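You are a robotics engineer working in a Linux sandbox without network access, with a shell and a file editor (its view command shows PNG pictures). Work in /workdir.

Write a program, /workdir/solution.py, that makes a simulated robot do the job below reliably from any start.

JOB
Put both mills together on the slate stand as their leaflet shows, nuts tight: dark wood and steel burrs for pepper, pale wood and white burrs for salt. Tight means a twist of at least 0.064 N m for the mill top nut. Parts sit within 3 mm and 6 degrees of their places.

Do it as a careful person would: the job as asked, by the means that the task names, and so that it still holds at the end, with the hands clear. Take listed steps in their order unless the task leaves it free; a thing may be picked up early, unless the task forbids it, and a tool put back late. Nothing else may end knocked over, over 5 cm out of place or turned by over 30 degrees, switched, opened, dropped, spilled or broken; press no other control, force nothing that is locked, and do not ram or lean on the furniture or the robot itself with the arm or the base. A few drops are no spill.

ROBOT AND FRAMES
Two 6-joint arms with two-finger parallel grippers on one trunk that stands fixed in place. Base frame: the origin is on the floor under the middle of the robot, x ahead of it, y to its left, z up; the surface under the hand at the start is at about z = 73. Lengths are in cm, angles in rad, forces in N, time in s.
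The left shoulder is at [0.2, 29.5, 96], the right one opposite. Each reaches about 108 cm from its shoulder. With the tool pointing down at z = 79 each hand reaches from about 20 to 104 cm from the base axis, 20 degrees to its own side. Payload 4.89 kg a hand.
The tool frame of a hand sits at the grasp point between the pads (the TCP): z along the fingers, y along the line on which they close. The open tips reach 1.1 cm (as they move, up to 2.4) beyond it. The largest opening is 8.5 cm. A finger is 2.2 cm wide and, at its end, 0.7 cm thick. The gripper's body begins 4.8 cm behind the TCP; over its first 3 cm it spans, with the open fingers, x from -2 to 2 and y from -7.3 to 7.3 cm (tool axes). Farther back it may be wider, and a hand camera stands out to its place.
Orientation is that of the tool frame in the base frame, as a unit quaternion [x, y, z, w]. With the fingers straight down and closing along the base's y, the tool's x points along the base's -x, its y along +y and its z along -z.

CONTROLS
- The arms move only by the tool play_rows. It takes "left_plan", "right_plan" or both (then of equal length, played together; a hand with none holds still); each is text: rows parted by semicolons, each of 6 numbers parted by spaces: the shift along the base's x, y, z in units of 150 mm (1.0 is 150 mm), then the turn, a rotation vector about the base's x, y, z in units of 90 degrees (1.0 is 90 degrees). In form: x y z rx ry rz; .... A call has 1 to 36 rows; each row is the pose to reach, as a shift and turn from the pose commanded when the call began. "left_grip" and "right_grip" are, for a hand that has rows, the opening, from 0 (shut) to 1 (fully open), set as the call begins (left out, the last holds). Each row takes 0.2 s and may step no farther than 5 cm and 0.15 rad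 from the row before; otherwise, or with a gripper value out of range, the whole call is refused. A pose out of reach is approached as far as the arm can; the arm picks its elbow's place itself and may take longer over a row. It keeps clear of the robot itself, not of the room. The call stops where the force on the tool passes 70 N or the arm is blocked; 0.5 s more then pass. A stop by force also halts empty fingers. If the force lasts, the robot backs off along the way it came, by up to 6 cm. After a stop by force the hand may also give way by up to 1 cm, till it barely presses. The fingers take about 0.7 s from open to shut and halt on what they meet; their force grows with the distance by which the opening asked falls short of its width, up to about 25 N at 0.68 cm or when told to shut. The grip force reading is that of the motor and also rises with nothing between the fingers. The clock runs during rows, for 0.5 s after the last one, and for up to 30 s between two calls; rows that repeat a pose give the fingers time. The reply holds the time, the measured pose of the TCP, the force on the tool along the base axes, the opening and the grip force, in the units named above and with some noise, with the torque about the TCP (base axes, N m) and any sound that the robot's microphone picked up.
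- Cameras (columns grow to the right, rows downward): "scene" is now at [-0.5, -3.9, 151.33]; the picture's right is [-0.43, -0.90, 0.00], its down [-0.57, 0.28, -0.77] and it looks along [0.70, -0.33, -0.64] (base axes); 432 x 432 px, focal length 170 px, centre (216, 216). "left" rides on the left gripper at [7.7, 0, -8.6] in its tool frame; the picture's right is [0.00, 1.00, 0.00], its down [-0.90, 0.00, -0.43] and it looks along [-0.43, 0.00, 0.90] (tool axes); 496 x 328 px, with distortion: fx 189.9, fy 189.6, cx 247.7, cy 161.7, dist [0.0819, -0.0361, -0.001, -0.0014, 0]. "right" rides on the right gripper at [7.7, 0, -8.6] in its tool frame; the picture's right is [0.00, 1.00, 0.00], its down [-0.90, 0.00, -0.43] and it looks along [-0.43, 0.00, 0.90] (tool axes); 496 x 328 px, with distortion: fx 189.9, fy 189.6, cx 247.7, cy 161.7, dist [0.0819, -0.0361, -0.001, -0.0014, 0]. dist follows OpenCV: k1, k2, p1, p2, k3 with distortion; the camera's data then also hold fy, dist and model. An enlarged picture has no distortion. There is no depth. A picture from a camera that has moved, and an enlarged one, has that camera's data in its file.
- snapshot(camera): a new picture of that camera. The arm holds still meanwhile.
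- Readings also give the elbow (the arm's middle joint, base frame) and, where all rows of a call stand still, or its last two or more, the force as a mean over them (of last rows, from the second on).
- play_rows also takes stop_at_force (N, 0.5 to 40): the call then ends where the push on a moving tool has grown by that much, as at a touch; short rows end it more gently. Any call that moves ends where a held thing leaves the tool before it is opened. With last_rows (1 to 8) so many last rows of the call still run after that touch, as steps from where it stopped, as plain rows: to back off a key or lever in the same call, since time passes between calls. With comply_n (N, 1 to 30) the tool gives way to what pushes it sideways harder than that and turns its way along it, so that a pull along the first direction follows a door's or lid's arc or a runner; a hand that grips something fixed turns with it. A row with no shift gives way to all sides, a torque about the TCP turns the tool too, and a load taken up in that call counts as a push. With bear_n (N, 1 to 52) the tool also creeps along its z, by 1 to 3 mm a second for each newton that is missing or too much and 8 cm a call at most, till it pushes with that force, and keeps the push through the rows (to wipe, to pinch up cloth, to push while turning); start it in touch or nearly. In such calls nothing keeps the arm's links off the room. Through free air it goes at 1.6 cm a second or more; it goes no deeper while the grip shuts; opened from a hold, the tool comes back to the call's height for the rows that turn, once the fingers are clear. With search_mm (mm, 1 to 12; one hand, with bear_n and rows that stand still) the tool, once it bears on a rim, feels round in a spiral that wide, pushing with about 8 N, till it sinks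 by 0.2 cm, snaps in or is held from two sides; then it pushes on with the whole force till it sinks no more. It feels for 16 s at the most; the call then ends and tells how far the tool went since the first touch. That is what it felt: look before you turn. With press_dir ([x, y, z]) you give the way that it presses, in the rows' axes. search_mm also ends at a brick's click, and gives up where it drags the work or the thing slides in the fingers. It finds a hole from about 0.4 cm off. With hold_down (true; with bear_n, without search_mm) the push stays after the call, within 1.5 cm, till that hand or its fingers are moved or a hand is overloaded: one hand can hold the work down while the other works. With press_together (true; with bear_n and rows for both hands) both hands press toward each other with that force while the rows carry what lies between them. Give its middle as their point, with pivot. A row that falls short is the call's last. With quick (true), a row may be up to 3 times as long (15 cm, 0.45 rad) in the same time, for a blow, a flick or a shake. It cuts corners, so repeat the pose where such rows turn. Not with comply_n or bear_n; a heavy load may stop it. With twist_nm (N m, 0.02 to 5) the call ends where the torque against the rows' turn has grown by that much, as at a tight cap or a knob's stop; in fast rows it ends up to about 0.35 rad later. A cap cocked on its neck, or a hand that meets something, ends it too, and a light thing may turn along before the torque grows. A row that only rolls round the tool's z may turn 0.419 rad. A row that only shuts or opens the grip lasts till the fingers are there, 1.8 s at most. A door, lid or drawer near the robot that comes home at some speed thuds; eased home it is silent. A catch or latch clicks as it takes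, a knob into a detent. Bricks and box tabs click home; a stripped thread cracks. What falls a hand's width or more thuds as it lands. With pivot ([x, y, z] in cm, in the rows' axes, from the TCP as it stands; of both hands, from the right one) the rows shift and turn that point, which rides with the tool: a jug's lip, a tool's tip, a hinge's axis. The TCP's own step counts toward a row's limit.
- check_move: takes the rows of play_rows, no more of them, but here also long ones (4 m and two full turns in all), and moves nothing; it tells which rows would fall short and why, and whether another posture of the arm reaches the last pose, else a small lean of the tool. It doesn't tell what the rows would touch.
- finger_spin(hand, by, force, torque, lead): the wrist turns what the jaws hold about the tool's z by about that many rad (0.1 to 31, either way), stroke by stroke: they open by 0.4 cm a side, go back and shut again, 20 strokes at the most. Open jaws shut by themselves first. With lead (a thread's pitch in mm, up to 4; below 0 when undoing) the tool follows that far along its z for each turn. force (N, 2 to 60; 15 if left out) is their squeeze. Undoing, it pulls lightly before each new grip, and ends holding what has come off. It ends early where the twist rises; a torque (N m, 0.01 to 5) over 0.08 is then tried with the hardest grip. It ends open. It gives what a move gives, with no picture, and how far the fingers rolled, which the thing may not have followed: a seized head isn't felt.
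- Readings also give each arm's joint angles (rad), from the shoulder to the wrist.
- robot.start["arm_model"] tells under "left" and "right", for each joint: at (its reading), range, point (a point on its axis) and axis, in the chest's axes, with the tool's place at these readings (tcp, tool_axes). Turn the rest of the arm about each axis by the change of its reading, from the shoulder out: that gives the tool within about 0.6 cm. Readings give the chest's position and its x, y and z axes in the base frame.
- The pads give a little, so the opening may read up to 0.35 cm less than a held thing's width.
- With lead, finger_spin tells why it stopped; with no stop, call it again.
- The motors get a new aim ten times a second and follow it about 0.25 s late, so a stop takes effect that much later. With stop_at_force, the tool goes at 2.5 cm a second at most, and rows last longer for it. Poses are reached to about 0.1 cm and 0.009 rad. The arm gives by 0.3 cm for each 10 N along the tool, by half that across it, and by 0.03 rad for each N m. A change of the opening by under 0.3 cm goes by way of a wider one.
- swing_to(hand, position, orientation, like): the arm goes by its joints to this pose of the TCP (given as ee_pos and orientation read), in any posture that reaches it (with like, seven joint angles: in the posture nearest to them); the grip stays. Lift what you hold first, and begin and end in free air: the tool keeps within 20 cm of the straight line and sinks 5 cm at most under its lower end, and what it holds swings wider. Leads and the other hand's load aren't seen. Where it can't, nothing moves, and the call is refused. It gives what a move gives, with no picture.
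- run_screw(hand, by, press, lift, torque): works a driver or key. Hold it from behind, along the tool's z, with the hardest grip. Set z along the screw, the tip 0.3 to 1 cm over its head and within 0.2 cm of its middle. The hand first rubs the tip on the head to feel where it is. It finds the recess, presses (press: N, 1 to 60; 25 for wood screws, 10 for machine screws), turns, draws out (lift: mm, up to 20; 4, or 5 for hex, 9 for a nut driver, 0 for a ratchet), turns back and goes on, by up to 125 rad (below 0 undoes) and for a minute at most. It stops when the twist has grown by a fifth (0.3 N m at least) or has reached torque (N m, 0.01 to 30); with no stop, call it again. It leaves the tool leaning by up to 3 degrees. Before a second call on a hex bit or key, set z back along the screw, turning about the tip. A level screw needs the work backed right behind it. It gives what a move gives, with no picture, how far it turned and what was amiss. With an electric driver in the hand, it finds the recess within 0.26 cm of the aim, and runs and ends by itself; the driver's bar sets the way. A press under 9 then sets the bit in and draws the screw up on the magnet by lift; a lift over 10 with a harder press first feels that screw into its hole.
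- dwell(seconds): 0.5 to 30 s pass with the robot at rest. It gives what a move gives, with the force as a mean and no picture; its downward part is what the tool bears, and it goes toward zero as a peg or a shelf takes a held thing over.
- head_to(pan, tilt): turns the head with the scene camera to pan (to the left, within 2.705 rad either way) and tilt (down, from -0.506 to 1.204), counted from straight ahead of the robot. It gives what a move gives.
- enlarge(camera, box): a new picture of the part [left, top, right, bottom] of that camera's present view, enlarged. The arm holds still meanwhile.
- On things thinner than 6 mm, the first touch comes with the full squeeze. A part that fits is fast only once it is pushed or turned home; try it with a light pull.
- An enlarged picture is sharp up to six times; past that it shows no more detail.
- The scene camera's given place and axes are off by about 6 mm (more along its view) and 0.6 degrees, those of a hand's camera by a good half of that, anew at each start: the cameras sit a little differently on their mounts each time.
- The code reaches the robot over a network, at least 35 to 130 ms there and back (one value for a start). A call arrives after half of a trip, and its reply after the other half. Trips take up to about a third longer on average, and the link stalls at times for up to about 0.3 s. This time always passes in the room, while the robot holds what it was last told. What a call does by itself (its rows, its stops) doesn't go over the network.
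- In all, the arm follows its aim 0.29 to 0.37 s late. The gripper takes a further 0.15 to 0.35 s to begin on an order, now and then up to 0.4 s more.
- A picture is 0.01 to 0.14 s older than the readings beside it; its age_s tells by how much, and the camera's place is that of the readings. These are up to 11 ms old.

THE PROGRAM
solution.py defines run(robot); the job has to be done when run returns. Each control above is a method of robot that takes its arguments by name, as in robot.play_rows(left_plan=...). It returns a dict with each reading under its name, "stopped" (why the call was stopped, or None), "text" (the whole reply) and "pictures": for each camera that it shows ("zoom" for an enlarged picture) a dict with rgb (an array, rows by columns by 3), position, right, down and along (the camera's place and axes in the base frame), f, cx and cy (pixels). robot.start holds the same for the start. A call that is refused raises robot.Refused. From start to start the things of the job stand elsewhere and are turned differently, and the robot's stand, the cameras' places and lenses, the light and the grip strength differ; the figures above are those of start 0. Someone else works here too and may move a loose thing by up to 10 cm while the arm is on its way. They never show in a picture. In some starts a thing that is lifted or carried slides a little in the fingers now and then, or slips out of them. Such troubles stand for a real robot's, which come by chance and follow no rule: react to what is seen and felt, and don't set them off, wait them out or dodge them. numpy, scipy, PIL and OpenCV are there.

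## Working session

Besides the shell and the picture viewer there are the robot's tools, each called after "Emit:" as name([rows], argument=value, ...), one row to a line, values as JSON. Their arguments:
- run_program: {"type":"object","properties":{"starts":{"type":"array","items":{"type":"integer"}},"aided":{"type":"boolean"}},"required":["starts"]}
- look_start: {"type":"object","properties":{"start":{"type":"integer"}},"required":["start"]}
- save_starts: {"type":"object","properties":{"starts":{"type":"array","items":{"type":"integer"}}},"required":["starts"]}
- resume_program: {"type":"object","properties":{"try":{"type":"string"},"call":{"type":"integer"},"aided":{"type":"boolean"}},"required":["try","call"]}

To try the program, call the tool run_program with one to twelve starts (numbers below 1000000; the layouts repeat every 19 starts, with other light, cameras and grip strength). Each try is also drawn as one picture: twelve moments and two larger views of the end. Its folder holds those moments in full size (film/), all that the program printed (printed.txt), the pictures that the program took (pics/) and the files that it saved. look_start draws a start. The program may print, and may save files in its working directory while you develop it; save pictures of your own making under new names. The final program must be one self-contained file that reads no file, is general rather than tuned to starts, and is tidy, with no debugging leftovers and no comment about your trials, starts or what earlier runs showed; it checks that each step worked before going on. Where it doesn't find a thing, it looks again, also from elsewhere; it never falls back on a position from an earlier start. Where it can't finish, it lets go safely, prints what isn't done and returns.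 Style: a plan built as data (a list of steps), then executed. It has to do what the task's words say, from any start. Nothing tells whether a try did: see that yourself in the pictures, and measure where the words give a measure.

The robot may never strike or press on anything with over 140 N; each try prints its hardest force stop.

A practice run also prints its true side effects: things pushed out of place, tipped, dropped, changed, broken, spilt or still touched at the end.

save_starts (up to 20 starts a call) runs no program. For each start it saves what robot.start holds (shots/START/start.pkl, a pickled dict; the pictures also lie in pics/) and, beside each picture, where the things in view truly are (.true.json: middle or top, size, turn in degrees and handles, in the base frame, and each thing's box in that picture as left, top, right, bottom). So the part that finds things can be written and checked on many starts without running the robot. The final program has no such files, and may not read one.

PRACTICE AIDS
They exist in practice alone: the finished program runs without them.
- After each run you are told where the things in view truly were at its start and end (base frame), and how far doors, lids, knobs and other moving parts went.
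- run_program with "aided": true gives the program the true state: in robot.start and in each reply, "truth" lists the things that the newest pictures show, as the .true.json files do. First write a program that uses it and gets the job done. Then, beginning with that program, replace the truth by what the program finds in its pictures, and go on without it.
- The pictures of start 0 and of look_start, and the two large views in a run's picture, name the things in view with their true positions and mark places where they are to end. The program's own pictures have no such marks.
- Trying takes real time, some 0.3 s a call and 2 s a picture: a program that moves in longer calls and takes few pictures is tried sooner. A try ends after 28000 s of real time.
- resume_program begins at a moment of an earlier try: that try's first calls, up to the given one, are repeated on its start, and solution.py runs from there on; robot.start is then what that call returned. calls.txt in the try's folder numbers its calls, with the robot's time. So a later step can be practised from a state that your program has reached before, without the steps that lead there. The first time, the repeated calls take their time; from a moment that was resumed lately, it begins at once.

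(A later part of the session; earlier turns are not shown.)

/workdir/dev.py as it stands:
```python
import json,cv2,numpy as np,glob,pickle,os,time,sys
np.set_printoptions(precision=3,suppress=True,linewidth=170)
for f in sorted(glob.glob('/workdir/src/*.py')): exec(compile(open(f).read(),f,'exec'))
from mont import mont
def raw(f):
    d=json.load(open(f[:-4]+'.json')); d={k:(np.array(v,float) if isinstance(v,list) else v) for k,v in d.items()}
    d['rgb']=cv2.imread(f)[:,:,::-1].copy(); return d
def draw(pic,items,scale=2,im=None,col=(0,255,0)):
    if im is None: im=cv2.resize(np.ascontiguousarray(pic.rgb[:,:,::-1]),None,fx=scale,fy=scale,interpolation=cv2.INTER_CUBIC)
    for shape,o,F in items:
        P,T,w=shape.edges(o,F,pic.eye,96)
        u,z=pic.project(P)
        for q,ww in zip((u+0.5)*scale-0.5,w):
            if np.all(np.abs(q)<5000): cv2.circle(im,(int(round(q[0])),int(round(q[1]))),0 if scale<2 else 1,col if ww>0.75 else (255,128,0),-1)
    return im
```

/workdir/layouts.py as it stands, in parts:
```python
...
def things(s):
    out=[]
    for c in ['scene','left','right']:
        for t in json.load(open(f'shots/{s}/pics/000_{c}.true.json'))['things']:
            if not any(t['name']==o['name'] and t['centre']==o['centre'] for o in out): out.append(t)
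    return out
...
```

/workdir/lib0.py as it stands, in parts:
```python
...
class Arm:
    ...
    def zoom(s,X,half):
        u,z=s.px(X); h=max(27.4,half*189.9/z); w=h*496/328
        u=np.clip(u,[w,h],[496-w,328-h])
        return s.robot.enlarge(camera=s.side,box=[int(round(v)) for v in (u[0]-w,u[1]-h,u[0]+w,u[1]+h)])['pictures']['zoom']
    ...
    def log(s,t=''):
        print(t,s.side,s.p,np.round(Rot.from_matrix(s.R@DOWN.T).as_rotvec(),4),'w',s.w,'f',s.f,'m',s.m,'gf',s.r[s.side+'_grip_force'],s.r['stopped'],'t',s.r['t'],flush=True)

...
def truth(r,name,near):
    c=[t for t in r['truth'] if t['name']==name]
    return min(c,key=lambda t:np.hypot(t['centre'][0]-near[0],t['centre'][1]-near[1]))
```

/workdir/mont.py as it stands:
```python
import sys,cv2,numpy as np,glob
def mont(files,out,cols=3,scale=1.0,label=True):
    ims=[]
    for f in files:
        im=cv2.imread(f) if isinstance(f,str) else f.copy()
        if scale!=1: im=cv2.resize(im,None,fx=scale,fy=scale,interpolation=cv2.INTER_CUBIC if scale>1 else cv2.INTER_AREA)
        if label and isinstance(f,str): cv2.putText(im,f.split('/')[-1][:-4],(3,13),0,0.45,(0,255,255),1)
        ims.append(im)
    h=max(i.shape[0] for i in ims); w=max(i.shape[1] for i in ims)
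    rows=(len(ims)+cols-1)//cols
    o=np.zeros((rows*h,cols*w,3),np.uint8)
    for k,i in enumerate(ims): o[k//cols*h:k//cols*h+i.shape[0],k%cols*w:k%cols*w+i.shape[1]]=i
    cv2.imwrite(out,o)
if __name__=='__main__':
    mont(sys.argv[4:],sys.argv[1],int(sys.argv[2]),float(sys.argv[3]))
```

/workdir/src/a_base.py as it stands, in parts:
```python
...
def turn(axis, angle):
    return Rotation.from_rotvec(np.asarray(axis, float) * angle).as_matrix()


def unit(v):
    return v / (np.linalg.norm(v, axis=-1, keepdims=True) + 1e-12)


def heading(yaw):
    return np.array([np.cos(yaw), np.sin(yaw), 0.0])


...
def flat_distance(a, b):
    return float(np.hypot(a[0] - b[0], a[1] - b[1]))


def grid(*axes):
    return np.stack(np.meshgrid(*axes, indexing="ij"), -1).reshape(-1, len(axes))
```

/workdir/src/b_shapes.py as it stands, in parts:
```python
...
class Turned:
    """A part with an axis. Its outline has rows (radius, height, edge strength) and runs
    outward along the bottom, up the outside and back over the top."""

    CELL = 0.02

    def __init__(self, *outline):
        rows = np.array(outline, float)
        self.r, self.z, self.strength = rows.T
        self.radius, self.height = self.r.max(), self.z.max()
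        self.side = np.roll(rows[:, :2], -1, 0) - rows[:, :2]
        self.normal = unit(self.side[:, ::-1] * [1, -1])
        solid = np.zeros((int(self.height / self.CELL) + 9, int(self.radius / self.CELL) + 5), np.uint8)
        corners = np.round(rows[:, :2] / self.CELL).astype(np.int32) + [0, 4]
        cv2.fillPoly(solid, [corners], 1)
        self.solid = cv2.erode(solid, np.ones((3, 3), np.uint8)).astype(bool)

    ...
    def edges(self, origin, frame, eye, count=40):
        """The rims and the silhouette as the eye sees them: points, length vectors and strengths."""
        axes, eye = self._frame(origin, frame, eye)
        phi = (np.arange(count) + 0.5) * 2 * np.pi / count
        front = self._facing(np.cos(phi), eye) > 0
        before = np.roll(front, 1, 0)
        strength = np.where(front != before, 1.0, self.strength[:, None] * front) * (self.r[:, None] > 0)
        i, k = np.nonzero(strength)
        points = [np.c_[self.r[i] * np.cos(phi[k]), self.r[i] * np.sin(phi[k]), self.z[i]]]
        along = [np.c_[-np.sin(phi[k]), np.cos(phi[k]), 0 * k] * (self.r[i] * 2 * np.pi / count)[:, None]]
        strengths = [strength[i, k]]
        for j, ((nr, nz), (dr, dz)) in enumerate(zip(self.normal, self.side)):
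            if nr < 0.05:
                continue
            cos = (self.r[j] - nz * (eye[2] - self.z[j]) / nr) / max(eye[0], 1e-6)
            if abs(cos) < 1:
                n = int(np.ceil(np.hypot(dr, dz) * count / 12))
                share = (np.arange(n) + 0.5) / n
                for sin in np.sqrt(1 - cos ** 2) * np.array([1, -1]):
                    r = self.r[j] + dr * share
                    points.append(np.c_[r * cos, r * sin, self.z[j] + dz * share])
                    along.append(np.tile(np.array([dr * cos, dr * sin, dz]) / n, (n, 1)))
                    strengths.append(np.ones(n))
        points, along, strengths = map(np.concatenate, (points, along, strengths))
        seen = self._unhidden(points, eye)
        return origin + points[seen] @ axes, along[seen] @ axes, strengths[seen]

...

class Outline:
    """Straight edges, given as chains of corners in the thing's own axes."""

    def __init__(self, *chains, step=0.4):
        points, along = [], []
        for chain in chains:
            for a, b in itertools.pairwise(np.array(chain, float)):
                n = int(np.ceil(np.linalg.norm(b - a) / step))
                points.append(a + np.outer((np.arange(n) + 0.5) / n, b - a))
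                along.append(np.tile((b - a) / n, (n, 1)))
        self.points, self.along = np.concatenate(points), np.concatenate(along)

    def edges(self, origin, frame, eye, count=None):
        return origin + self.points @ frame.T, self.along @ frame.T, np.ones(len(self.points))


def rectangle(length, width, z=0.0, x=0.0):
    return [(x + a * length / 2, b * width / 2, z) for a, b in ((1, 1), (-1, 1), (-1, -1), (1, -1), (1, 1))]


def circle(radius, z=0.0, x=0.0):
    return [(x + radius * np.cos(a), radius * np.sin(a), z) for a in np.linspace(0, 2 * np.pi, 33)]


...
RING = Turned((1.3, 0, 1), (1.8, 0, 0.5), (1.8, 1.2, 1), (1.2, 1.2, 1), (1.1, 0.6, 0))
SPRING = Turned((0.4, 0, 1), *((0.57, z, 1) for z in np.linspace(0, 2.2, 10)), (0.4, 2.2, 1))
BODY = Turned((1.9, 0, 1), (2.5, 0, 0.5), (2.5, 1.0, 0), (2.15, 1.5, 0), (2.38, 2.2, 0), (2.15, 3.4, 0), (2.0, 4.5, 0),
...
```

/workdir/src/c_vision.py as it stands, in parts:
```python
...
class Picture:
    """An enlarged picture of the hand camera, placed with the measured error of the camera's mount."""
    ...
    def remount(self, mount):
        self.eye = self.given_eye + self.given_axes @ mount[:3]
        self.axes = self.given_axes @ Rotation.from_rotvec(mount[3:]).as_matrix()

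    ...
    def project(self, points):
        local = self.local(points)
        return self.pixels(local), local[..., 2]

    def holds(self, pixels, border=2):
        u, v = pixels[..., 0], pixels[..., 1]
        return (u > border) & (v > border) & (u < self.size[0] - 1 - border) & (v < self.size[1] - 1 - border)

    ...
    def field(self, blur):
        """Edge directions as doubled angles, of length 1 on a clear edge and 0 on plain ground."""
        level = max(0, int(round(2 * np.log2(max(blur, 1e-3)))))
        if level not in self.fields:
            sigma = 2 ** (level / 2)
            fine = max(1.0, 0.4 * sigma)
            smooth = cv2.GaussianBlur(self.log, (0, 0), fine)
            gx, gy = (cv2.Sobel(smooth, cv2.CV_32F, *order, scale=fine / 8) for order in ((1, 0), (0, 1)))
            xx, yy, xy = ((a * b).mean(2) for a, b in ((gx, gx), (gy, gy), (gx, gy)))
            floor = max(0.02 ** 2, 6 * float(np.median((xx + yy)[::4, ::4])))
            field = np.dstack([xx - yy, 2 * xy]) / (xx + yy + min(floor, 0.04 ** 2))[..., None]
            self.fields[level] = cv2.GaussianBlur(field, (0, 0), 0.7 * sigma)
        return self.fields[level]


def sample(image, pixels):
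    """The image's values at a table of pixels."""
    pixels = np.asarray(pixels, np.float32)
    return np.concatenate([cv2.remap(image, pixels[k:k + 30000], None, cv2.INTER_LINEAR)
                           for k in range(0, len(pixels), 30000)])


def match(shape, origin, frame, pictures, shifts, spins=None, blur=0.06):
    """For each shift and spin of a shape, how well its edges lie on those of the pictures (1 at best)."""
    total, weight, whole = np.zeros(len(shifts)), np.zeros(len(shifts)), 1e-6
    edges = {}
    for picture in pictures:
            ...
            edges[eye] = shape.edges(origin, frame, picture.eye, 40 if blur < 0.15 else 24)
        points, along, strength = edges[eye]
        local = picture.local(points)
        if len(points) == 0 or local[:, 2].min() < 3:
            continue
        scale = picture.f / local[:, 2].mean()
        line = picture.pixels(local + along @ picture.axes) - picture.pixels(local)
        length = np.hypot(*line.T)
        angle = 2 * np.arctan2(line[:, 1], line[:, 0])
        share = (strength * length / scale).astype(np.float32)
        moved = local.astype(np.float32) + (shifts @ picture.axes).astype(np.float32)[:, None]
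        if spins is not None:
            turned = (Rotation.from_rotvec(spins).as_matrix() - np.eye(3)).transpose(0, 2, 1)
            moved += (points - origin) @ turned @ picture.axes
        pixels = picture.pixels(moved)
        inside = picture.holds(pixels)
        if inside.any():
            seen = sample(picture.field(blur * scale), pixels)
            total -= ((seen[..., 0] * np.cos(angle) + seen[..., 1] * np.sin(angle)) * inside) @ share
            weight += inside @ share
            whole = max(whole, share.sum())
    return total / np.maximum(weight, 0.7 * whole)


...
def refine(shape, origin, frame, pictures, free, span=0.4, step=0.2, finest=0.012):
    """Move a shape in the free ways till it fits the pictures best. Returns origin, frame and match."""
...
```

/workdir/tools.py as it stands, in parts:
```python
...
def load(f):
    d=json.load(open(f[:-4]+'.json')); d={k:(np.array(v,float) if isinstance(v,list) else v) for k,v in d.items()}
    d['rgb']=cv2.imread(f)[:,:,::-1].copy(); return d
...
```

View /tmp/m.png

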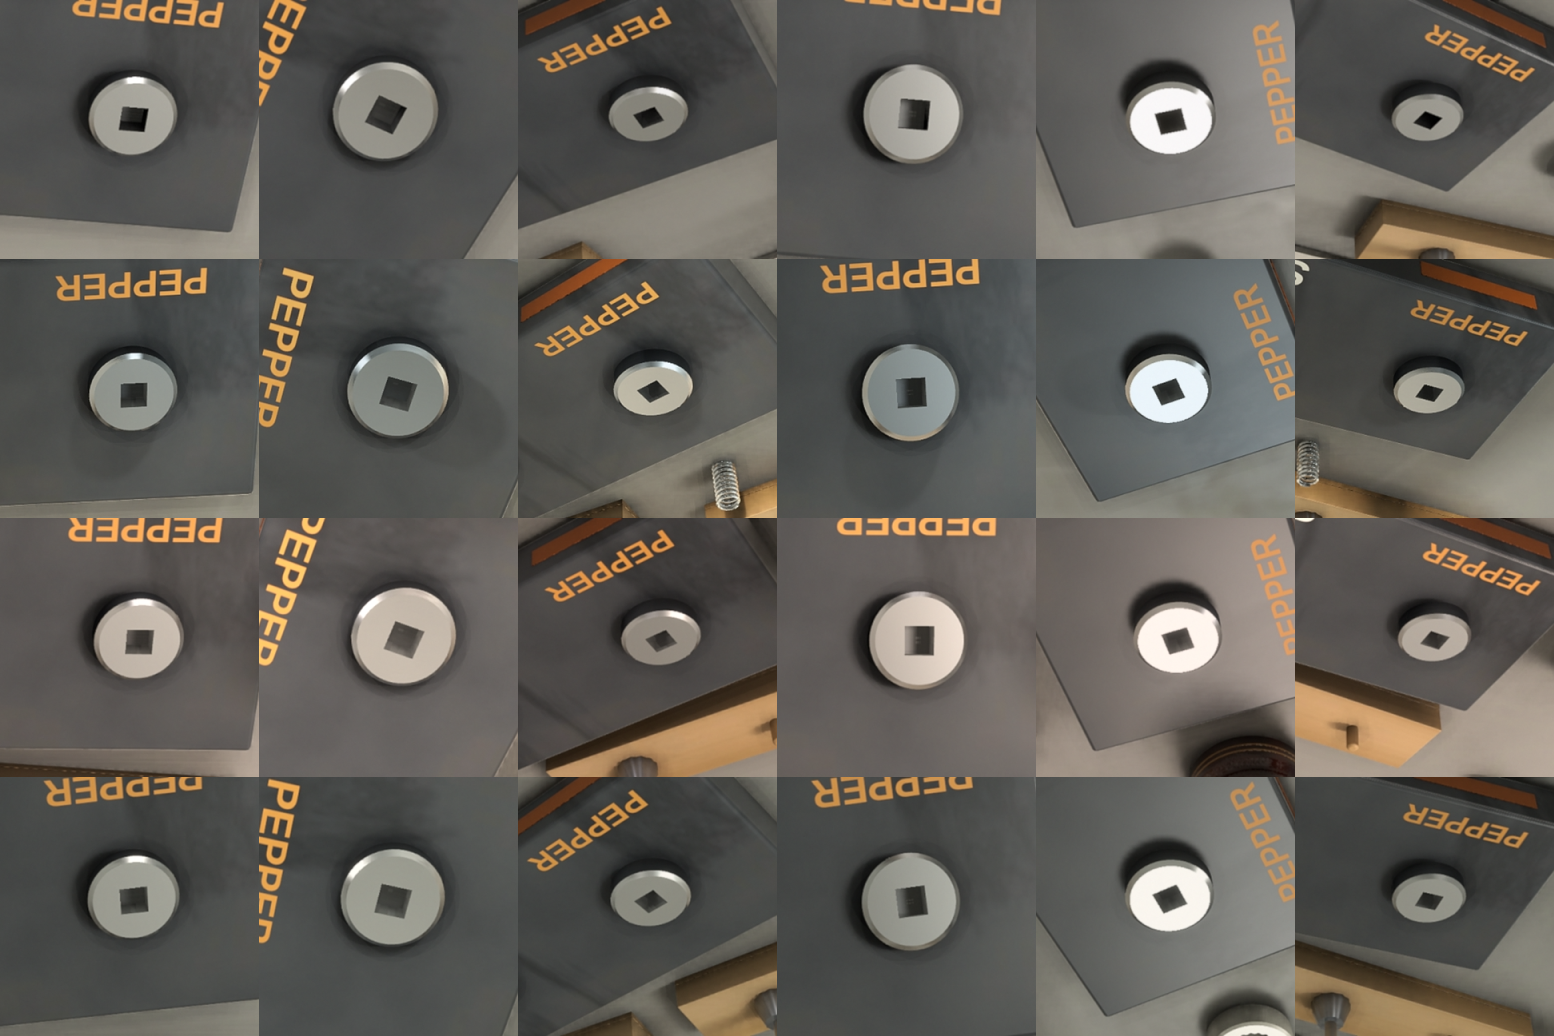

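```bash
cd /workdir && python - <<'EOF'
import re
s=open('src/b_shapes.py').read()
s=s.replace("np.ones((3, 3), np.uint8)).astype(bool)","np.ones((5, 5), np.uint8)).astype(bool)")
s=s.replace("""        self.normal = unit(self.side[:, ::-1] * [1, -1])
""","""        self.normal = unit(self.side[:, ::-1] * [1, -1])
        outer = (np.maximum(self.normal[:, 0], np.roll(self.normal[:, 0], 1)) > 0.05) & (self.z > 0)
        self.against_ground = np.where(outer, 1.0, self.strength)
""")
s=s.replace("""        strength = np.where(front != before, 1.0, self.strength[:, None] * front) * (self.r[:, None] > 0)
""","""        strength = np.where(front != before, self.against_ground[:, None], self.strength[:, None] * front)
        strength[self.r == 0] = 0
""")
s=s.replace("*((0.57, z, 1) for z in np.linspace(0, 2.2, 10))","*((0.57, z, 0.5) for z in np.linspace(0, 2.2, 24))")
s+='''SOCKET = Outline(rectangle(0.88, 0.88), step=0.11)
BOSS = Outline(rectangle(0.88, 0.88), circle(1.42), step=0.22)

'''
open('src/b_shapes.py','w').write(s)
EOF
cat > t3.py <<'EOF'
from dev import *
Z=np.zeros(6)
out={}
for st in range(12):
    T=pickle.load(open(f'runs/010_start{st}/truth.pkl','rb')); S=[t for t in T if 'stand' in t['name']][0]
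    c=np.r_[S['centre'][:2],76.2]; yaw=rad(S['yaw']); F=turn(UP,yaw)
    fs=sorted(glob.glob(f'runs/010_start{st}/pics/*zoom.png'))[24:]
    obs=[]
    for k,f in enumerate(fs):
        p=Picture(raw(f),Z); side=(-1,1)[k%2]
        o,_,s1=refine(BOSS,c+4.6*side*F[:,0],F,[p],FLAT,1.5,finest=0.06)
        o,_,s=refine(SOCKET,o,F,[p],FLAT,0.08,0.04,0.004)
        obs.append((p,side,p.project(o)[0],s))
    def res(x):
        r=[]
        for p,side,u,s in obs:
            p.remount(x[:6]); q,z=p.project(np.r_[x[6:8],x[9]]+4.6*side*heading(x[8])); r+=list((q-u)*z/p.f)
        return np.r_[np.array(r)/0.01,x[:3]/0.3,x[3:6]/0.006,(x[9]-76.2)/0.03]
    R=least_squares(res,np.r_[Z,c[:2],yaw,76.2],loss='soft_l1'); x=R.x
    cov=np.sqrt(np.diag(np.linalg.inv(R.jac.T@R.jac)))
    print(st,'mount',x[:3],np.degrees(x[3:6]),'stand err',x[6:8]-c[:2],round(np.degrees(x[8]-yaw),2),'z',round(x[9],3),'rms',round(np.std(res(x)[:24])*0.01,4),'minscore',round(min(o[3] for o in obs),2))
    out[st]=x[:6]
print(cov)
pickle.dump(out,open('mounts.pkl','wb'))
EOF
python t3.py
```

```text
0 mount [-0.031  0.149  0.048] [-0.164 -0.036  0.096] stand err [-0.079  0.077] 0.66 z 76.232 rms 0.0095 minscore 0.67
1 mount [0.195 0.044 0.138] [0.205 0.113 0.054] stand err [0.029 0.004] 0.3 z 76.211 rms 0.009 minscore 0.7
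2 mount [ 0.425  0.043 -0.287] [ 0.319 -0.143  0.275] stand err [-0.028 -0.031] -0.43 z 76.212 rms 0.0075 minscore 0.69
3 mount [-0.142 -0.169 -0.74 ] [-0.021 -0.08  -0.288] stand err [0.064 0.073] -0.28 z 76.238 rms 0.0062 minscore 0.67
4 mount [0.381 0.195 0.177] [ 0.034 -0.259  0.238] stand err [-0.022  0.013] 0.18 z 76.203 rms 0.0055 minscore 0.72
5 mount [-0.127 -0.249  0.531] [-0.714 -0.036  0.117] stand err [-0.011 -0.049] -0.21 z 76.248 rms 0.0184 minscore 0.66
6 mount [ 0.25  -0.154  0.339] [-0.21   0.41  -0.246] stand err [0.018 0.014] -0.22 z 76.247 rms 0.0103 minscore 0.68
7 mount [-0.25  -0.031 -0.167] [-0.336 -0.262  0.207] stand err [-0.034 -0.028] -0.59 z 76.215 rms 0.0086 minscore 0.69
8 mount [ 0.241 -0.34  -0.689] [-0.082 -0.222  0.197] stand err [-0.     0.036] 0.13 z 76.203 rms 0.0084 minscore 0.7
9 mount [ 0.234 -0.006  0.094] [ 0.144 -0.061 -0.025] stand err [-0.028  0.039] -0.22 z 76.205 rms 0.0088 minscore 0.7
10 mount [-0.099  0.044 -0.212] [-0.099 -0.179 -0.12 ] stand err [ 0.005 -0.064] 0.29 z 76.225 rms 0.0072 minscore 0.7
11 mount [-0.418 -0.261 -0.011] [-0.392  0.02  -0.241] stand err [-0.084 -0.038] -0.16 z 76.181 rms 0.0085 minscore 0.72
[0.027 0.041 0.028 0.002 0.001 0.004 0.006 0.006 0.004 0.019]
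```

```bash
cd /workdir && cat >> dev.py <<'EOF'
MOUNTS=pickle.load(open('/workdir/mounts.pkl','rb'))
def survey(st,cal=True):
    return [Picture(raw(f),MOUNTS[st] if cal else np.zeros(6)) for f in sorted(glob.glob(f'/workdir/runs/010_start{st}/pics/*zoom.png'))[:24]]
def truth(st):
    from layouts import things
    T=pickle.load(open(f'/workdir/runs/010_start{st}/truth.pkl','rb'))
    for t in things(st):
        if not any(t['name']==o['name'] and np.linalg.norm(np.array(t['centre'])-o['centre'])<0.5 for o in T): T.append(t)
    return T
EOF
cat > t4.py <<'EOF'
from dev import *
ims=[]
xs=np.arange(20,122,.25); ys=np.arange(-85,40,.25)
G=np.dstack(list(np.meshgrid(xs,ys,indexing='ij'))+[np.full((len(xs),len(ys)),73.)])
for st in (0,3,4,5,7,9):
    acc=np.zeros(G.shape[:2]+(2,)); n=np.zeros(G.shape[:2])
    for p in survey(st):
        u,z=p.project(G); ok=p.holds(u,8)
        b=sample(cv2.GaussianBlur(p.log.mean(2),(0,0),2.5),u)
        g=np.dstack(np.gradient(b))
        acc+=np.tanh(g/0.06)*ok[...,None]; n+=ok
    a=acc/np.maximum(n,1)[...,None]
    im=np.dstack([128+127*a[...,0],128+0*n-60*(n==0),128+127*a[...,1]]).astype(np.uint8)[::-1,::-1]
    ims.append(np.ascontiguousarray(im))
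mont(ims,'/tmp/m.png',3)
EOF
python t4.py
```

```text
(no output)
```

View /tmp/m.png

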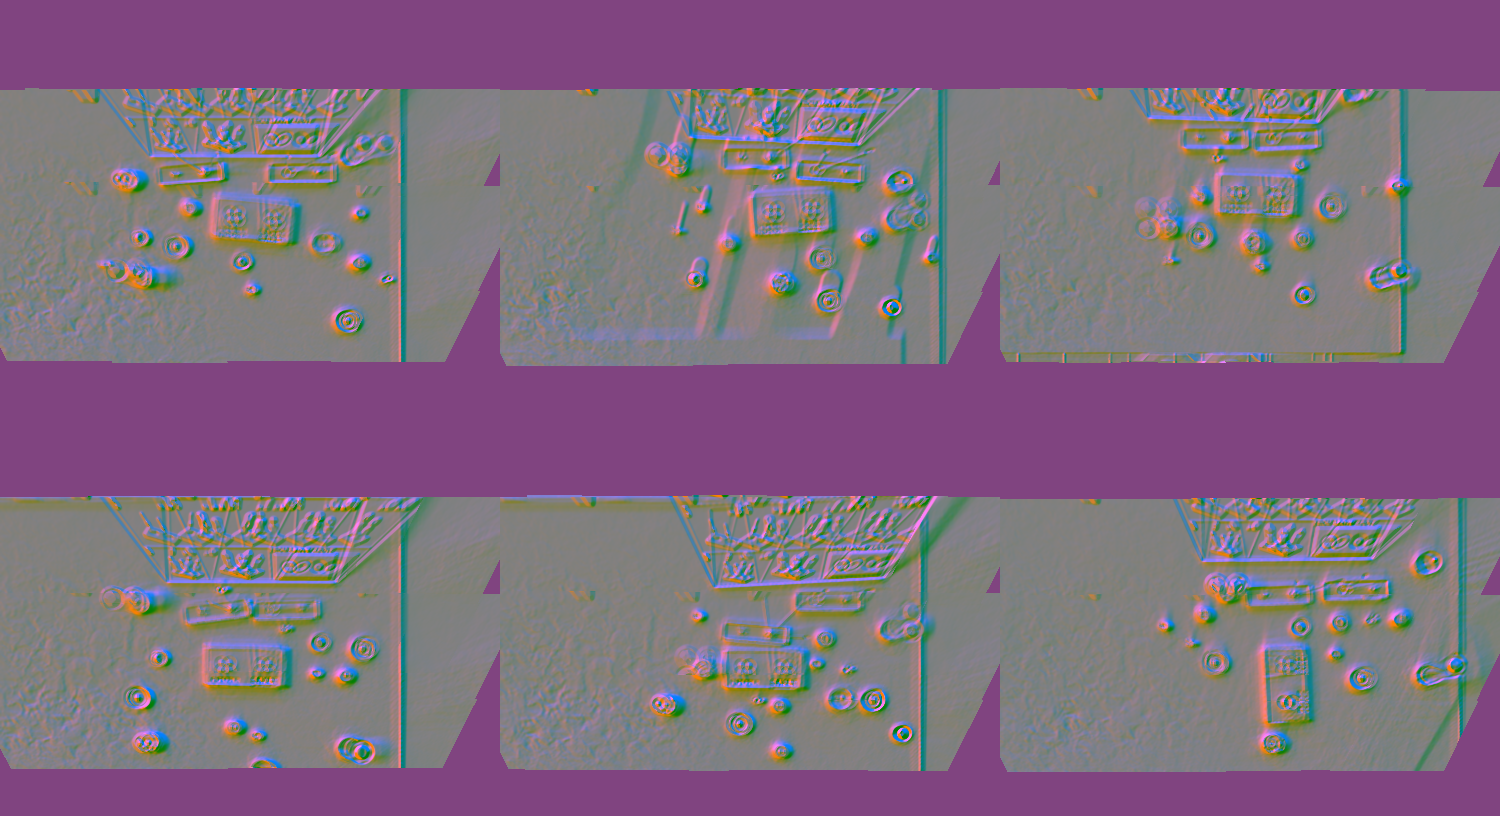

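```bash
cd /workdir && cat > t5.py <<'EOF'
from dev import *
def showing(pictures,point,margin):
    out=[]
    for p in pictures:
        u,z=p.project(point)
        if z>3 and p.holds(u,-margin*p.f/z): out.append(p)
    return out
def busy_blocks(pictures,centres,z,half):
    keep=[]
    off=np.c_[grid(*[np.arange(-half-1,half+1.1,0.5)]*2),np.zeros(len(np.arange(-half-1,half+1.1,0.5))**2)]
    P=np.c_[centres,np.full(len(centres),z)][:,None]+off
    acc=np.zeros(P.shape[:2]); n=np.zeros(P.shape[:2])
    for p in pictures:
        u,_=p.project(P); ok=p.holds(u)
        e=cv2.GaussianBlur(np.linalg.norm(p.field(1),axis=2),(0,0),6)
        acc+=sample(e,u)*ok; n+=ok
    return (acc/np.maximum(n,1)).max(1)
def scan(shape,frame,z,pictures,centres,half=2.4,step=0.3):
    a=np.arange(-half-step,half+step*1.5,step); shifts=np.c_[grid(a,a),np.zeros(len(a)**2)]
    found=[]
    for c in centres:
        o=np.r_[c,z]; ps=showing(pictures,o+frame[:,2]*shape.height/2,half+shape.radius)
        s=match(shape,o,frame,ps,shifts,None,0.8*step).reshape(len(a),len(a))
        peak=(s>=cv2.dilate(s,np.ones((5,5))))[1:-1,1:-1]
        for i,j in zip(*np.nonzero(peak)): found.append((s[i+1,j+1],o+[a[i+1],a[j+1],0]))
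    return sorted(found,key=lambda f:-f[0])
BOSS_T=Turned((0,0,0),(1.5,0,0.3),(1.5,0.8,1),(0.48,0.8,1),(0.48,0,0))
SH={'foot ring':(FOOT,73),'burr ring':(RING,73),'spring':(SPRING,73),'body':(BODY,73),'bearing':(BEARING,73),'head':(HEAD,73),'nut':(NUT,73),'shaft':(SHAFT,73.6),'boss':(BOSS_T,75.4)}
if __name__=='__main__':
  res={}
  for st in map(int,sys.argv[1:]):
    ps=survey(st); T=truth(st); t0=time.time()
    C=grid(np.arange(24,105,4.8),np.arange(-78,30,4.8))
    e=busy_blocks(ps,C,74,2.4)
    S=[t for t in T if 'stand' in t['name']][0]
    T+=[dict(name='boss',centre=np.array(S['centre'])+4.6*k*heading(rad(S['yaw']))) for k in(-1,1)]
    print(st,'blocks',len(C),[(th,int((e>th).sum())) for th in (.1,.15,.2,.25)],'min at parts',round(min(e[np.argmin(np.linalg.norm(C-t['centre'][:2],axis=1))] for t in T),2))
    C=C[e>0.15]
    for name,(sh,z) in SH.items():
        f=scan(sh,np.eye(3),z,ps,C); L=[]; done=[]
        for s,o in f[:14]:
            if any(flat_distance(o,d)<0.7 for d in done): continue
            done.append(o)
            o,_,s2=refine(sh,o,np.eye(3),showing(ps,o+UP*sh.height/2,sh.radius),FLAT,0.3,0.15,0.03)
            n=min(T,key=lambda t:flat_distance(t['centre'],o)); d=flat_distance(n['centre'],o)
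            good=name in n['name'] and d<0.5
            L.append((s,s2,o,good,n['name'],d))
        res[st,name]=L
        print('  ',name.ljust(10),'true',[f'#{k} {l[0]:.2f}/{l[1]:.2f} d{l[5]:.2f}' for k,l in enumerate(L) if l[3]],'false',[f'{l[0]:.2f}/{l[1]:.2f} {l[4][-9:]} {l[5]:.0f}' for l in sorted(L,key=lambda l:-l[1]) if not l[3]][:2])
    print('  time',round(time.time()-t0))
    pickle.dump(res,open(f'/tmp/res_{sys.argv[1]}.pkl','wb'))
EOF
export OMP_NUM_THREADS=1 OPENBLAS_NUM_THREADS=1; python t5.py 0 3 > /tmp/a.txt & python t5.py 7 4 > /tmp/b.txt; wait; cat /tmp/a.txt /tmp/b.txt
```

```text
0 blocks 391 [(0.1, 226), (0.15, 216), (0.2, 212), (0.25, 207)] min at parts 0.57
   foot ring  true ['#0 0.74/0.86 d0.13', '#1 0.69/0.82 d0.10'] false ['0.53/0.52 burr ring 0', '0.40/0.43 mill head 0']
   burr ring  true ['#0 0.77/0.88 d0.01', '#1 0.67/0.75 d0.14'] false ['0.66/0.63 foot ring 0', '0.52/0.55 p bearing 0']
   spring     true [] false ['0.36/0.49 l top nut 1', '0.42/0.47 urr shaft 0']
   body       true ['#0 0.58/0.76 d0.12', '#1 0.57/0.75 d0.11'] false ['0.50/0.41 foot ring 2', '0.27/0.29 urr shaft 21']
   bearing    true ['#1 0.65/0.80 d0.05', '#4 0.59/0.80 d0.08'] false ['0.66/0.66 foot ring 0', '0.62/0.60 burr ring 0']
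   head       true ['#0 0.62/0.79 d0.11', '#2 0.60/0.73 d0.11'] false ['0.62/0.69 foot ring 0', '0.55/0.59 foot ring 0']
   nut        true ['#2 0.69/0.86 d0.09'] false ['0.77/0.88 mill head 12', '0.71/0.72 burr ring 0']
   shaft      true ['#0 0.38/0.56 d0.09', '#1 0.34/0.54 d0.10'] false ['0.29/0.23 foot ring 4', '0.22/0.22 urr shaft 8']
   boss       true ['#0 0.69/0.80 d0.15', '#1 0.67/0.81 d0.09'] false ['0.53/0.52 foot ring 1', '0.45/0.51 urr shaft 8']
  time 49
3 blocks 391 [(0.1, 229), (0.15, 219), (0.2, 210), (0.25, 197)] min at parts 0.57
   foot ring  true ['#0 0.72/0.88 d0.02', '#1 0.69/0.87 d0.05'] false ['0.55/0.50 burr ring 0', '0.45/0.46 burr ring 0']
   burr ring  true ['#0 0.78/0.88 d0.10', '#1 0.71/0.80 d0.13'] false ['0.64/0.66 foot ring 0', '0.63/0.60 foot ring 0']
   spring     true [] false ['0.34/0.42 foot ring 0', '0.37/0.37 burr ring 1']
   body       true ['#0 0.60/0.79 d0.14', '#1 0.56/0.75 d0.06'] false ['0.33/0.31 foot ring 2', '0.37/0.31 burr ring 5']
   bearing    true ['#1 0.67/0.85 d0.10', '#2 0.64/0.80 d0.09'] false ['0.71/0.65 burr ring 1', '0.64/0.64 foot ring 0']
   head       true ['#0 0.59/0.72 d0.02', '#3 0.52/0.69 d0.05'] false ['0.55/0.60 foot ring 0', '0.57/0.58 foot ring 0']
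   nut        true ['#0 0.77/0.88 d0.07', '#1 0.68/0.87 d0.11'] false ['0.63/0.70 burr ring 0', '0.63/0.66 burr ring 0']
   shaft      true ['#0 0.33/0.57 d0.06', '#1 0.31/0.59 d0.12'] false ['0.28/0.32 urr shaft 9', '0.28/0.28 mill body 13']
   boss       true ['#0 0.70/0.85 d0.13', '#2 0.68/0.85 d0.10'] false ['0.68/0.64 burr ring 2', '0.52/0.52 foot ring 1']
  time 48
7 blocks 391 [(0.1, 234), (0.15, 222), (0.2, 214), (0.25, 211)] min at parts 0.65
   foot ring  true ['#0 0.72/0.85 d0.10', '#1 0.71/0.88 d0.08'] false ['0.57/0.52 burr ring 0', '0.48/0.44 burr ring 0']
   burr ring  true ['#0 0.78/0.89 d0.10', '#1 0.65/0.74 d0.05'] false ['0.62/0.61 foot ring 0', '0.63/0.59 foot ring 0']
   spring     true ['#7 0.30/0.41 d0.07', '#8 0.29/0.41 d0.09'] false ['0.46/0.61 foot ring 0', '0.40/0.50 mill head 2']
   body       true ['#0 0.57/0.71 d0.04', '#1 0.55/0.74 d0.11'] false ['0.45/0.42 foot ring 3', '0.36/0.33 foot ring 1']
   bearing    true ['#1 0.67/0.86 d0.08', '#3 0.63/0.82 d0.09'] false ['0.65/0.66 foot ring 0', '0.71/0.62 burr ring 0']
   head       true ['#2 0.57/0.76 d0.16', '#3 0.57/0.78 d0.03'] false ['0.64/0.74 foot ring 0', '0.62/0.68 foot ring 0']
   nut        true ['#1 0.70/0.83 d0.07'] false ['0.75/0.87 burr ring 7', '0.63/0.65 burr ring 0']
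   shaft      true ['#0 0.46/0.68 d0.11', '#1 0.41/0.64 d0.06'] false ['0.26/0.28 urr shaft 11', '0.32/0.28 mill head 4']
   boss       true ['#0 0.70/0.83 d0.05', '#1 0.70/0.84 d0.12'] false ['0.67/0.62 burr ring 2', '0.53/0.57 foot ring 1']
  time 50
4 blocks 391 [(0.1, 209), (0.15, 204), (0.2, 192), (0.25, 190)] min at parts 0.6
   foot ring  true ['#0 0.73/0.88 d0.13', '#1 0.69/0.86 d0.12'] false ['0.58/0.51 burr ring 0', '0.43/0.46 mill head 0']
   burr ring  true ['#0 0.79/0.91 d0.14', '#1 0.67/0.74 d0.14'] false ['0.63/0.64 foot ring 0', '0.59/0.57 foot ring 0']
   spring     true ['#11 0.27/0.35 d0.02'] false ['0.34/0.43 foot ring 0', '0.35/0.43 urr shaft 0']
   body       true ['#0 0.64/0.81 d0.11', '#1 0.60/0.77 d0.14'] false ['0.43/0.45 mill head 0', '0.34/0.39 urr shaft 12']
   bearing    true ['#0 0.69/0.81 d0.14', '#5 0.51/0.69 d0.16'] false ['0.62/0.61 foot ring 0', '0.57/0.59 foot ring 0']
   head       true ['#0 0.62/0.71 d0.13', '#1 0.61/0.76 d0.08'] false ['0.59/0.63 foot ring 0', '0.56/0.60 foot ring 0']
   nut        true ['#0 0.74/0.84 d0.14', '#1 0.73/0.88 d0.08'] false ['0.68/0.78 burr ring 0', '0.57/0.60 burr ring 0']
   shaft      true ['#0 0.44/0.60 d0.04', '#1 0.38/0.59 d0.08'] false ['0.27/0.29 urr shaft 11', '0.22/0.28 urr shaft 8']
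   boss       true ['#0 0.66/0.83 d0.14', '#1 0.59/0.79 d0.12'] false ['0.53/0.67 mill body 3', '0.44/0.54 p bearing 1']
  time 45
```

```bash
cd /workdir && cat > t6.py <<'EOF'
from dev import *
ims=[]
for st in range(12):
    ps=survey(st)
    for t in truth(st):
        if 'spring' in t['name']:
            c=np.array(t['centre']); k=0
            for p in ps:
                u,z=p.project(c)
                if p.holds(u,12) and k<4:
                    k+=1; h=int(2.2*p.f/z)
                    ims.append(cv2.resize(cv2.getRectSubPix(np.ascontiguousarray(p.rgb[:,:,::-1]),(2*h,2*h),tuple(map(float,u))),(120,120),interpolation=cv2.INTER_CUBIC))
            ims+=[np.zeros((120,120,3),np.uint8)]*(4-k)
mont(ims,'/tmp/m.png',12)
EOF
python t6.py
```

```text
(no output)
```

View /tmp/m.png

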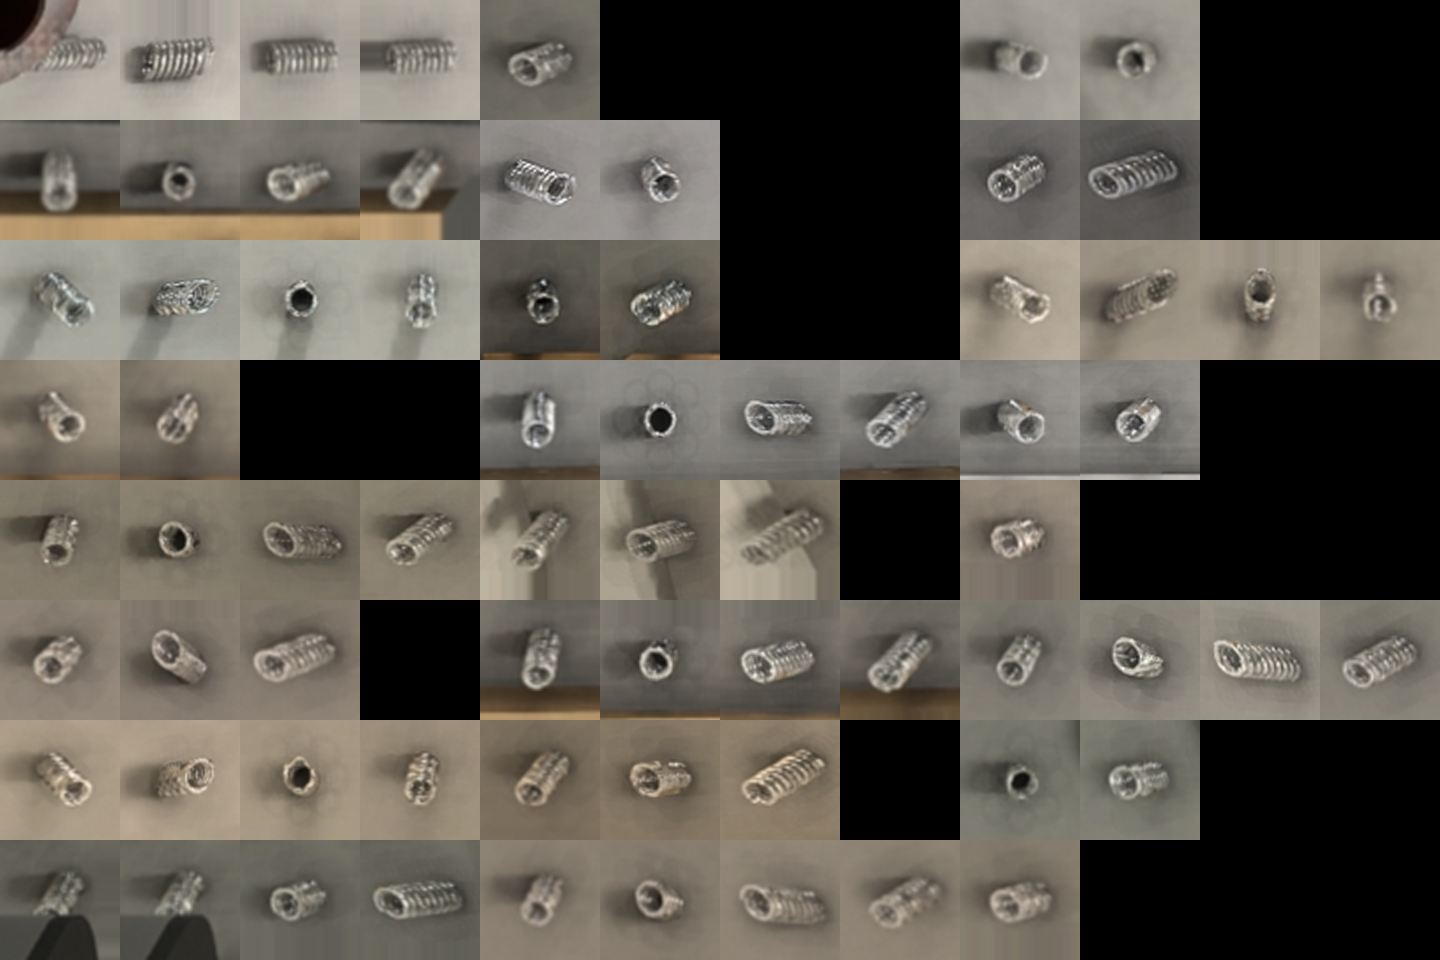

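```bash
cd /workdir && python - <<'EOF'
s=open('src/b_shapes.py').read()
s=s.replace('''    CELL = 0.02
''','''    CELL = 0.02
    speckled = False
''')
s=s.replace('''class Outline:
    """Straight edges, given as chains of corners in the thing's own axes."""

''','''class Coil(Turned):
    """A spring. It has no clean edges, so it is known by speckle inside its outline and calm outside."""

    speckled = True

    def __init__(self, radius, height):
        super().__init__((0, 0, 0), (radius, 0, 0), (radius, height, 0), (0, height, 0))
        self.layers = [(Turned((0, 0, 0), (radius + grow, 0, 0), (radius + grow, height + 2 * grow, 0),
                               (0, height + 2 * grow, 0)), grow, share)
                       for grow, share in ((-0.32, 0.3), (-0.12, 0.7), (0.16, -0.6), (0.34, -0.4))]
        for layer, _, _ in self.layers:
            layer.against_ground[:] = 1

    def edges(self, origin, frame, eye, count=40):
        outlines = []
        for layer, grow, share in self.layers:
            points, along, _ = layer.edges(origin - grow * frame[:, 2], frame, eye, count)
            around = self.radius * 2 * np.pi + 2 * self.height
            outlines.append((points, along, np.full(len(points), share * around / np.linalg.norm(along, axis=1).sum())))
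        return tuple(map(np.concatenate, zip(*outlines)))


class Outline:
    """Straight edges, given as chains of corners in the thing's own axes."""

    speckled = False

''')
import re
s=re.sub(r"SPRING = .*\n","SPRING = Coil(0.57, 2.2)\n",s)
open('src/b_shapes.py','w').write(s)
s=open('src/c_vision.py').read()
s=s.replace('''        return self.fields[level]

''','''        return self.fields[level]

    def speckle(self, blur, scale):
        """From 0 on plain ground to 1 where there is detail as fine as a spring's wire."""
        fine, level = max(0.6, round(0.02 * scale, 1)), max(0, int(round(2 * np.log2(max(blur, 1e-3)))))
        if (fine, level) not in self.fields:
            grey = self.log.mean(2)
            detail = (cv2.GaussianBlur(grey, (0, 0), fine) - cv2.GaussianBlur(grey, (0, 0), 2.2 * fine)) ** 2
            detail = cv2.GaussianBlur(detail, (0, 0), 1.4 * fine)
            floor = np.clip(12 * float(np.median(detail[::4, ::4])), 0.012 ** 2, 0.03 ** 2)
            self.fields[fine, level] = cv2.GaussianBlur(detail / (detail + floor), (0, 0), 0.7 * 2 ** (level / 2))
        return self.fields[fine, level]

''')
s=s.replace('''        if inside.any():
            seen = sample(picture.field(blur * scale), pixels)
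            total -= ((seen[..., 0] * np.cos(angle) + seen[..., 1] * np.sin(angle)) * inside) @ share
            weight += inside @ share
            whole = max(whole, share.sum())
''','''        if not inside.any():
            continue
        if shape.speckled:
            inside = inside & inside.all(1, keepdims=True)
            seen = sample(picture.speckle(blur * scale, scale), pixels)
        else:
            seen = sample(picture.field(blur * scale), pixels)
            seen = -seen[..., 0] * np.cos(angle) - seen[..., 1] * np.sin(angle)
        total += (seen * inside) @ share
        weight += inside @ share.clip(0)
        whole = max(whole, share.clip(0).sum())
''')
s=s.replace("angle = 2 * np.arctan2(line[:, 1], line[:, 0])","angle = 2 * np.arctan2(line[:, 1], line[:, 0]).astype(np.float32)")
open('src/c_vision.py','w').write(s)
s=open('t5.py').read()
s=s.replace("C=C[e>0.15]","C=C[e>0.4]; print(len(C))").replace("for name,(sh,z) in SH.items():","for name,(sh,z) in [('spring',SH['spring'])]:")
open('t5b.py','w').write(s)
EOF
export OMP_NUM_THREADS=1 OPENBLAS_NUM_THREADS=1; python t5b.py 0 1 2 3 4 5 > /tmp/a.txt & python t5b.py 6 7 8 9 10 11 > /tmp/b.txt; wait; cat /tmp/a.txt /tmp/b.txt | grep -v blocks | paste - - -
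```

```text
191	   spring     true ['#0 0.44/0.48 d0.24', '#3 0.35/0.40 d0.49'] false ['0.38/0.53 mill body 15', '0.43/0.47 urr shaft 7']	  time 7
172	   spring     true ['#1 0.40/0.53 d0.01', '#3 0.30/0.41 d0.11'] false ['0.42/0.47 urr shaft 7', '0.30/0.46 foot ring 0']	  time 6
182	   spring     true ['#0 0.47/0.55 d0.08', '#1 0.47/0.51 d0.16'] false ['0.34/0.41 mill head 3', '0.33/0.40 urr shaft 15']	  time 6
151	   spring     true ['#0 0.49/0.58 d0.16', '#1 0.47/0.52 d0.16'] false ['0.36/0.46 mill head 2', '0.31/0.45 mill body 17']	  time 5
162	   spring     true ['#0 0.54/0.67 d0.09', '#1 0.47/0.51 d0.08'] false ['0.33/0.41 p bearing 1', '0.30/0.39 mill body 5']	  time 5
205	   spring     true ['#0 0.37/0.39 d0.17', '#1 0.37/0.43 d0.09'] false ['0.30/0.48 p bearing 0', '0.33/0.40 boss 6']	  time 6
190	   spring     true ['#0 0.45/0.53 d0.08', '#2 0.37/0.43 d0.15'] false ['0.41/0.47 urr shaft 7', '0.28/0.41 urr shaft 20']	  time 7
198	   spring     true ['#0 0.46/0.49 d0.07'] false ['0.31/0.47 foot ring 0', '0.38/0.45 urr shaft 28']	  time 6
178	   spring     true ['#0 0.44/0.53 d0.09', '#7 0.33/0.39 d0.10'] false ['0.44/0.54 urr shaft 22', '0.34/0.43 foot ring 2']	  time 6
163	   spring     true ['#0 0.45/0.57 d0.16', '#1 0.44/0.49 d0.24'] false ['0.31/0.43 foot ring 0', '0.32/0.41 urr shaft 2']	  time 5
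209	   spring     true ['#0 0.45/0.50 d0.08', '#1 0.40/0.48 d0.02'] false ['0.33/0.49 urr shaft 27', '0.34/0.45 urr shaft 27']	  time 7
208	   spring     true ['#0 0.51/0.57 d0.19', '#1 0.39/0.47 d0.16'] false ['0.37/0.45 l top nut 1', '0.34/0.40 mill body 22']	  time 6
```

```bash
cd /workdir && cat > t7.py <<'EOF'
from dev import *
ims=[]
for st,k in ((0,5),(6,7),(10,10),(3,4)):
    p=survey(st)[k]
    ims+=[p.rgb[:,:,::-1].copy(),np.dstack([255*np.linalg.norm(p.field(1),axis=2)]*3).astype(np.uint8),np.dstack([255*p.speckle(1,14)]*3).astype(np.uint8)]
mont(ims,'/tmp/m.png',3,0.9)
EOF
python t7.py
```

```text
(no output)
```

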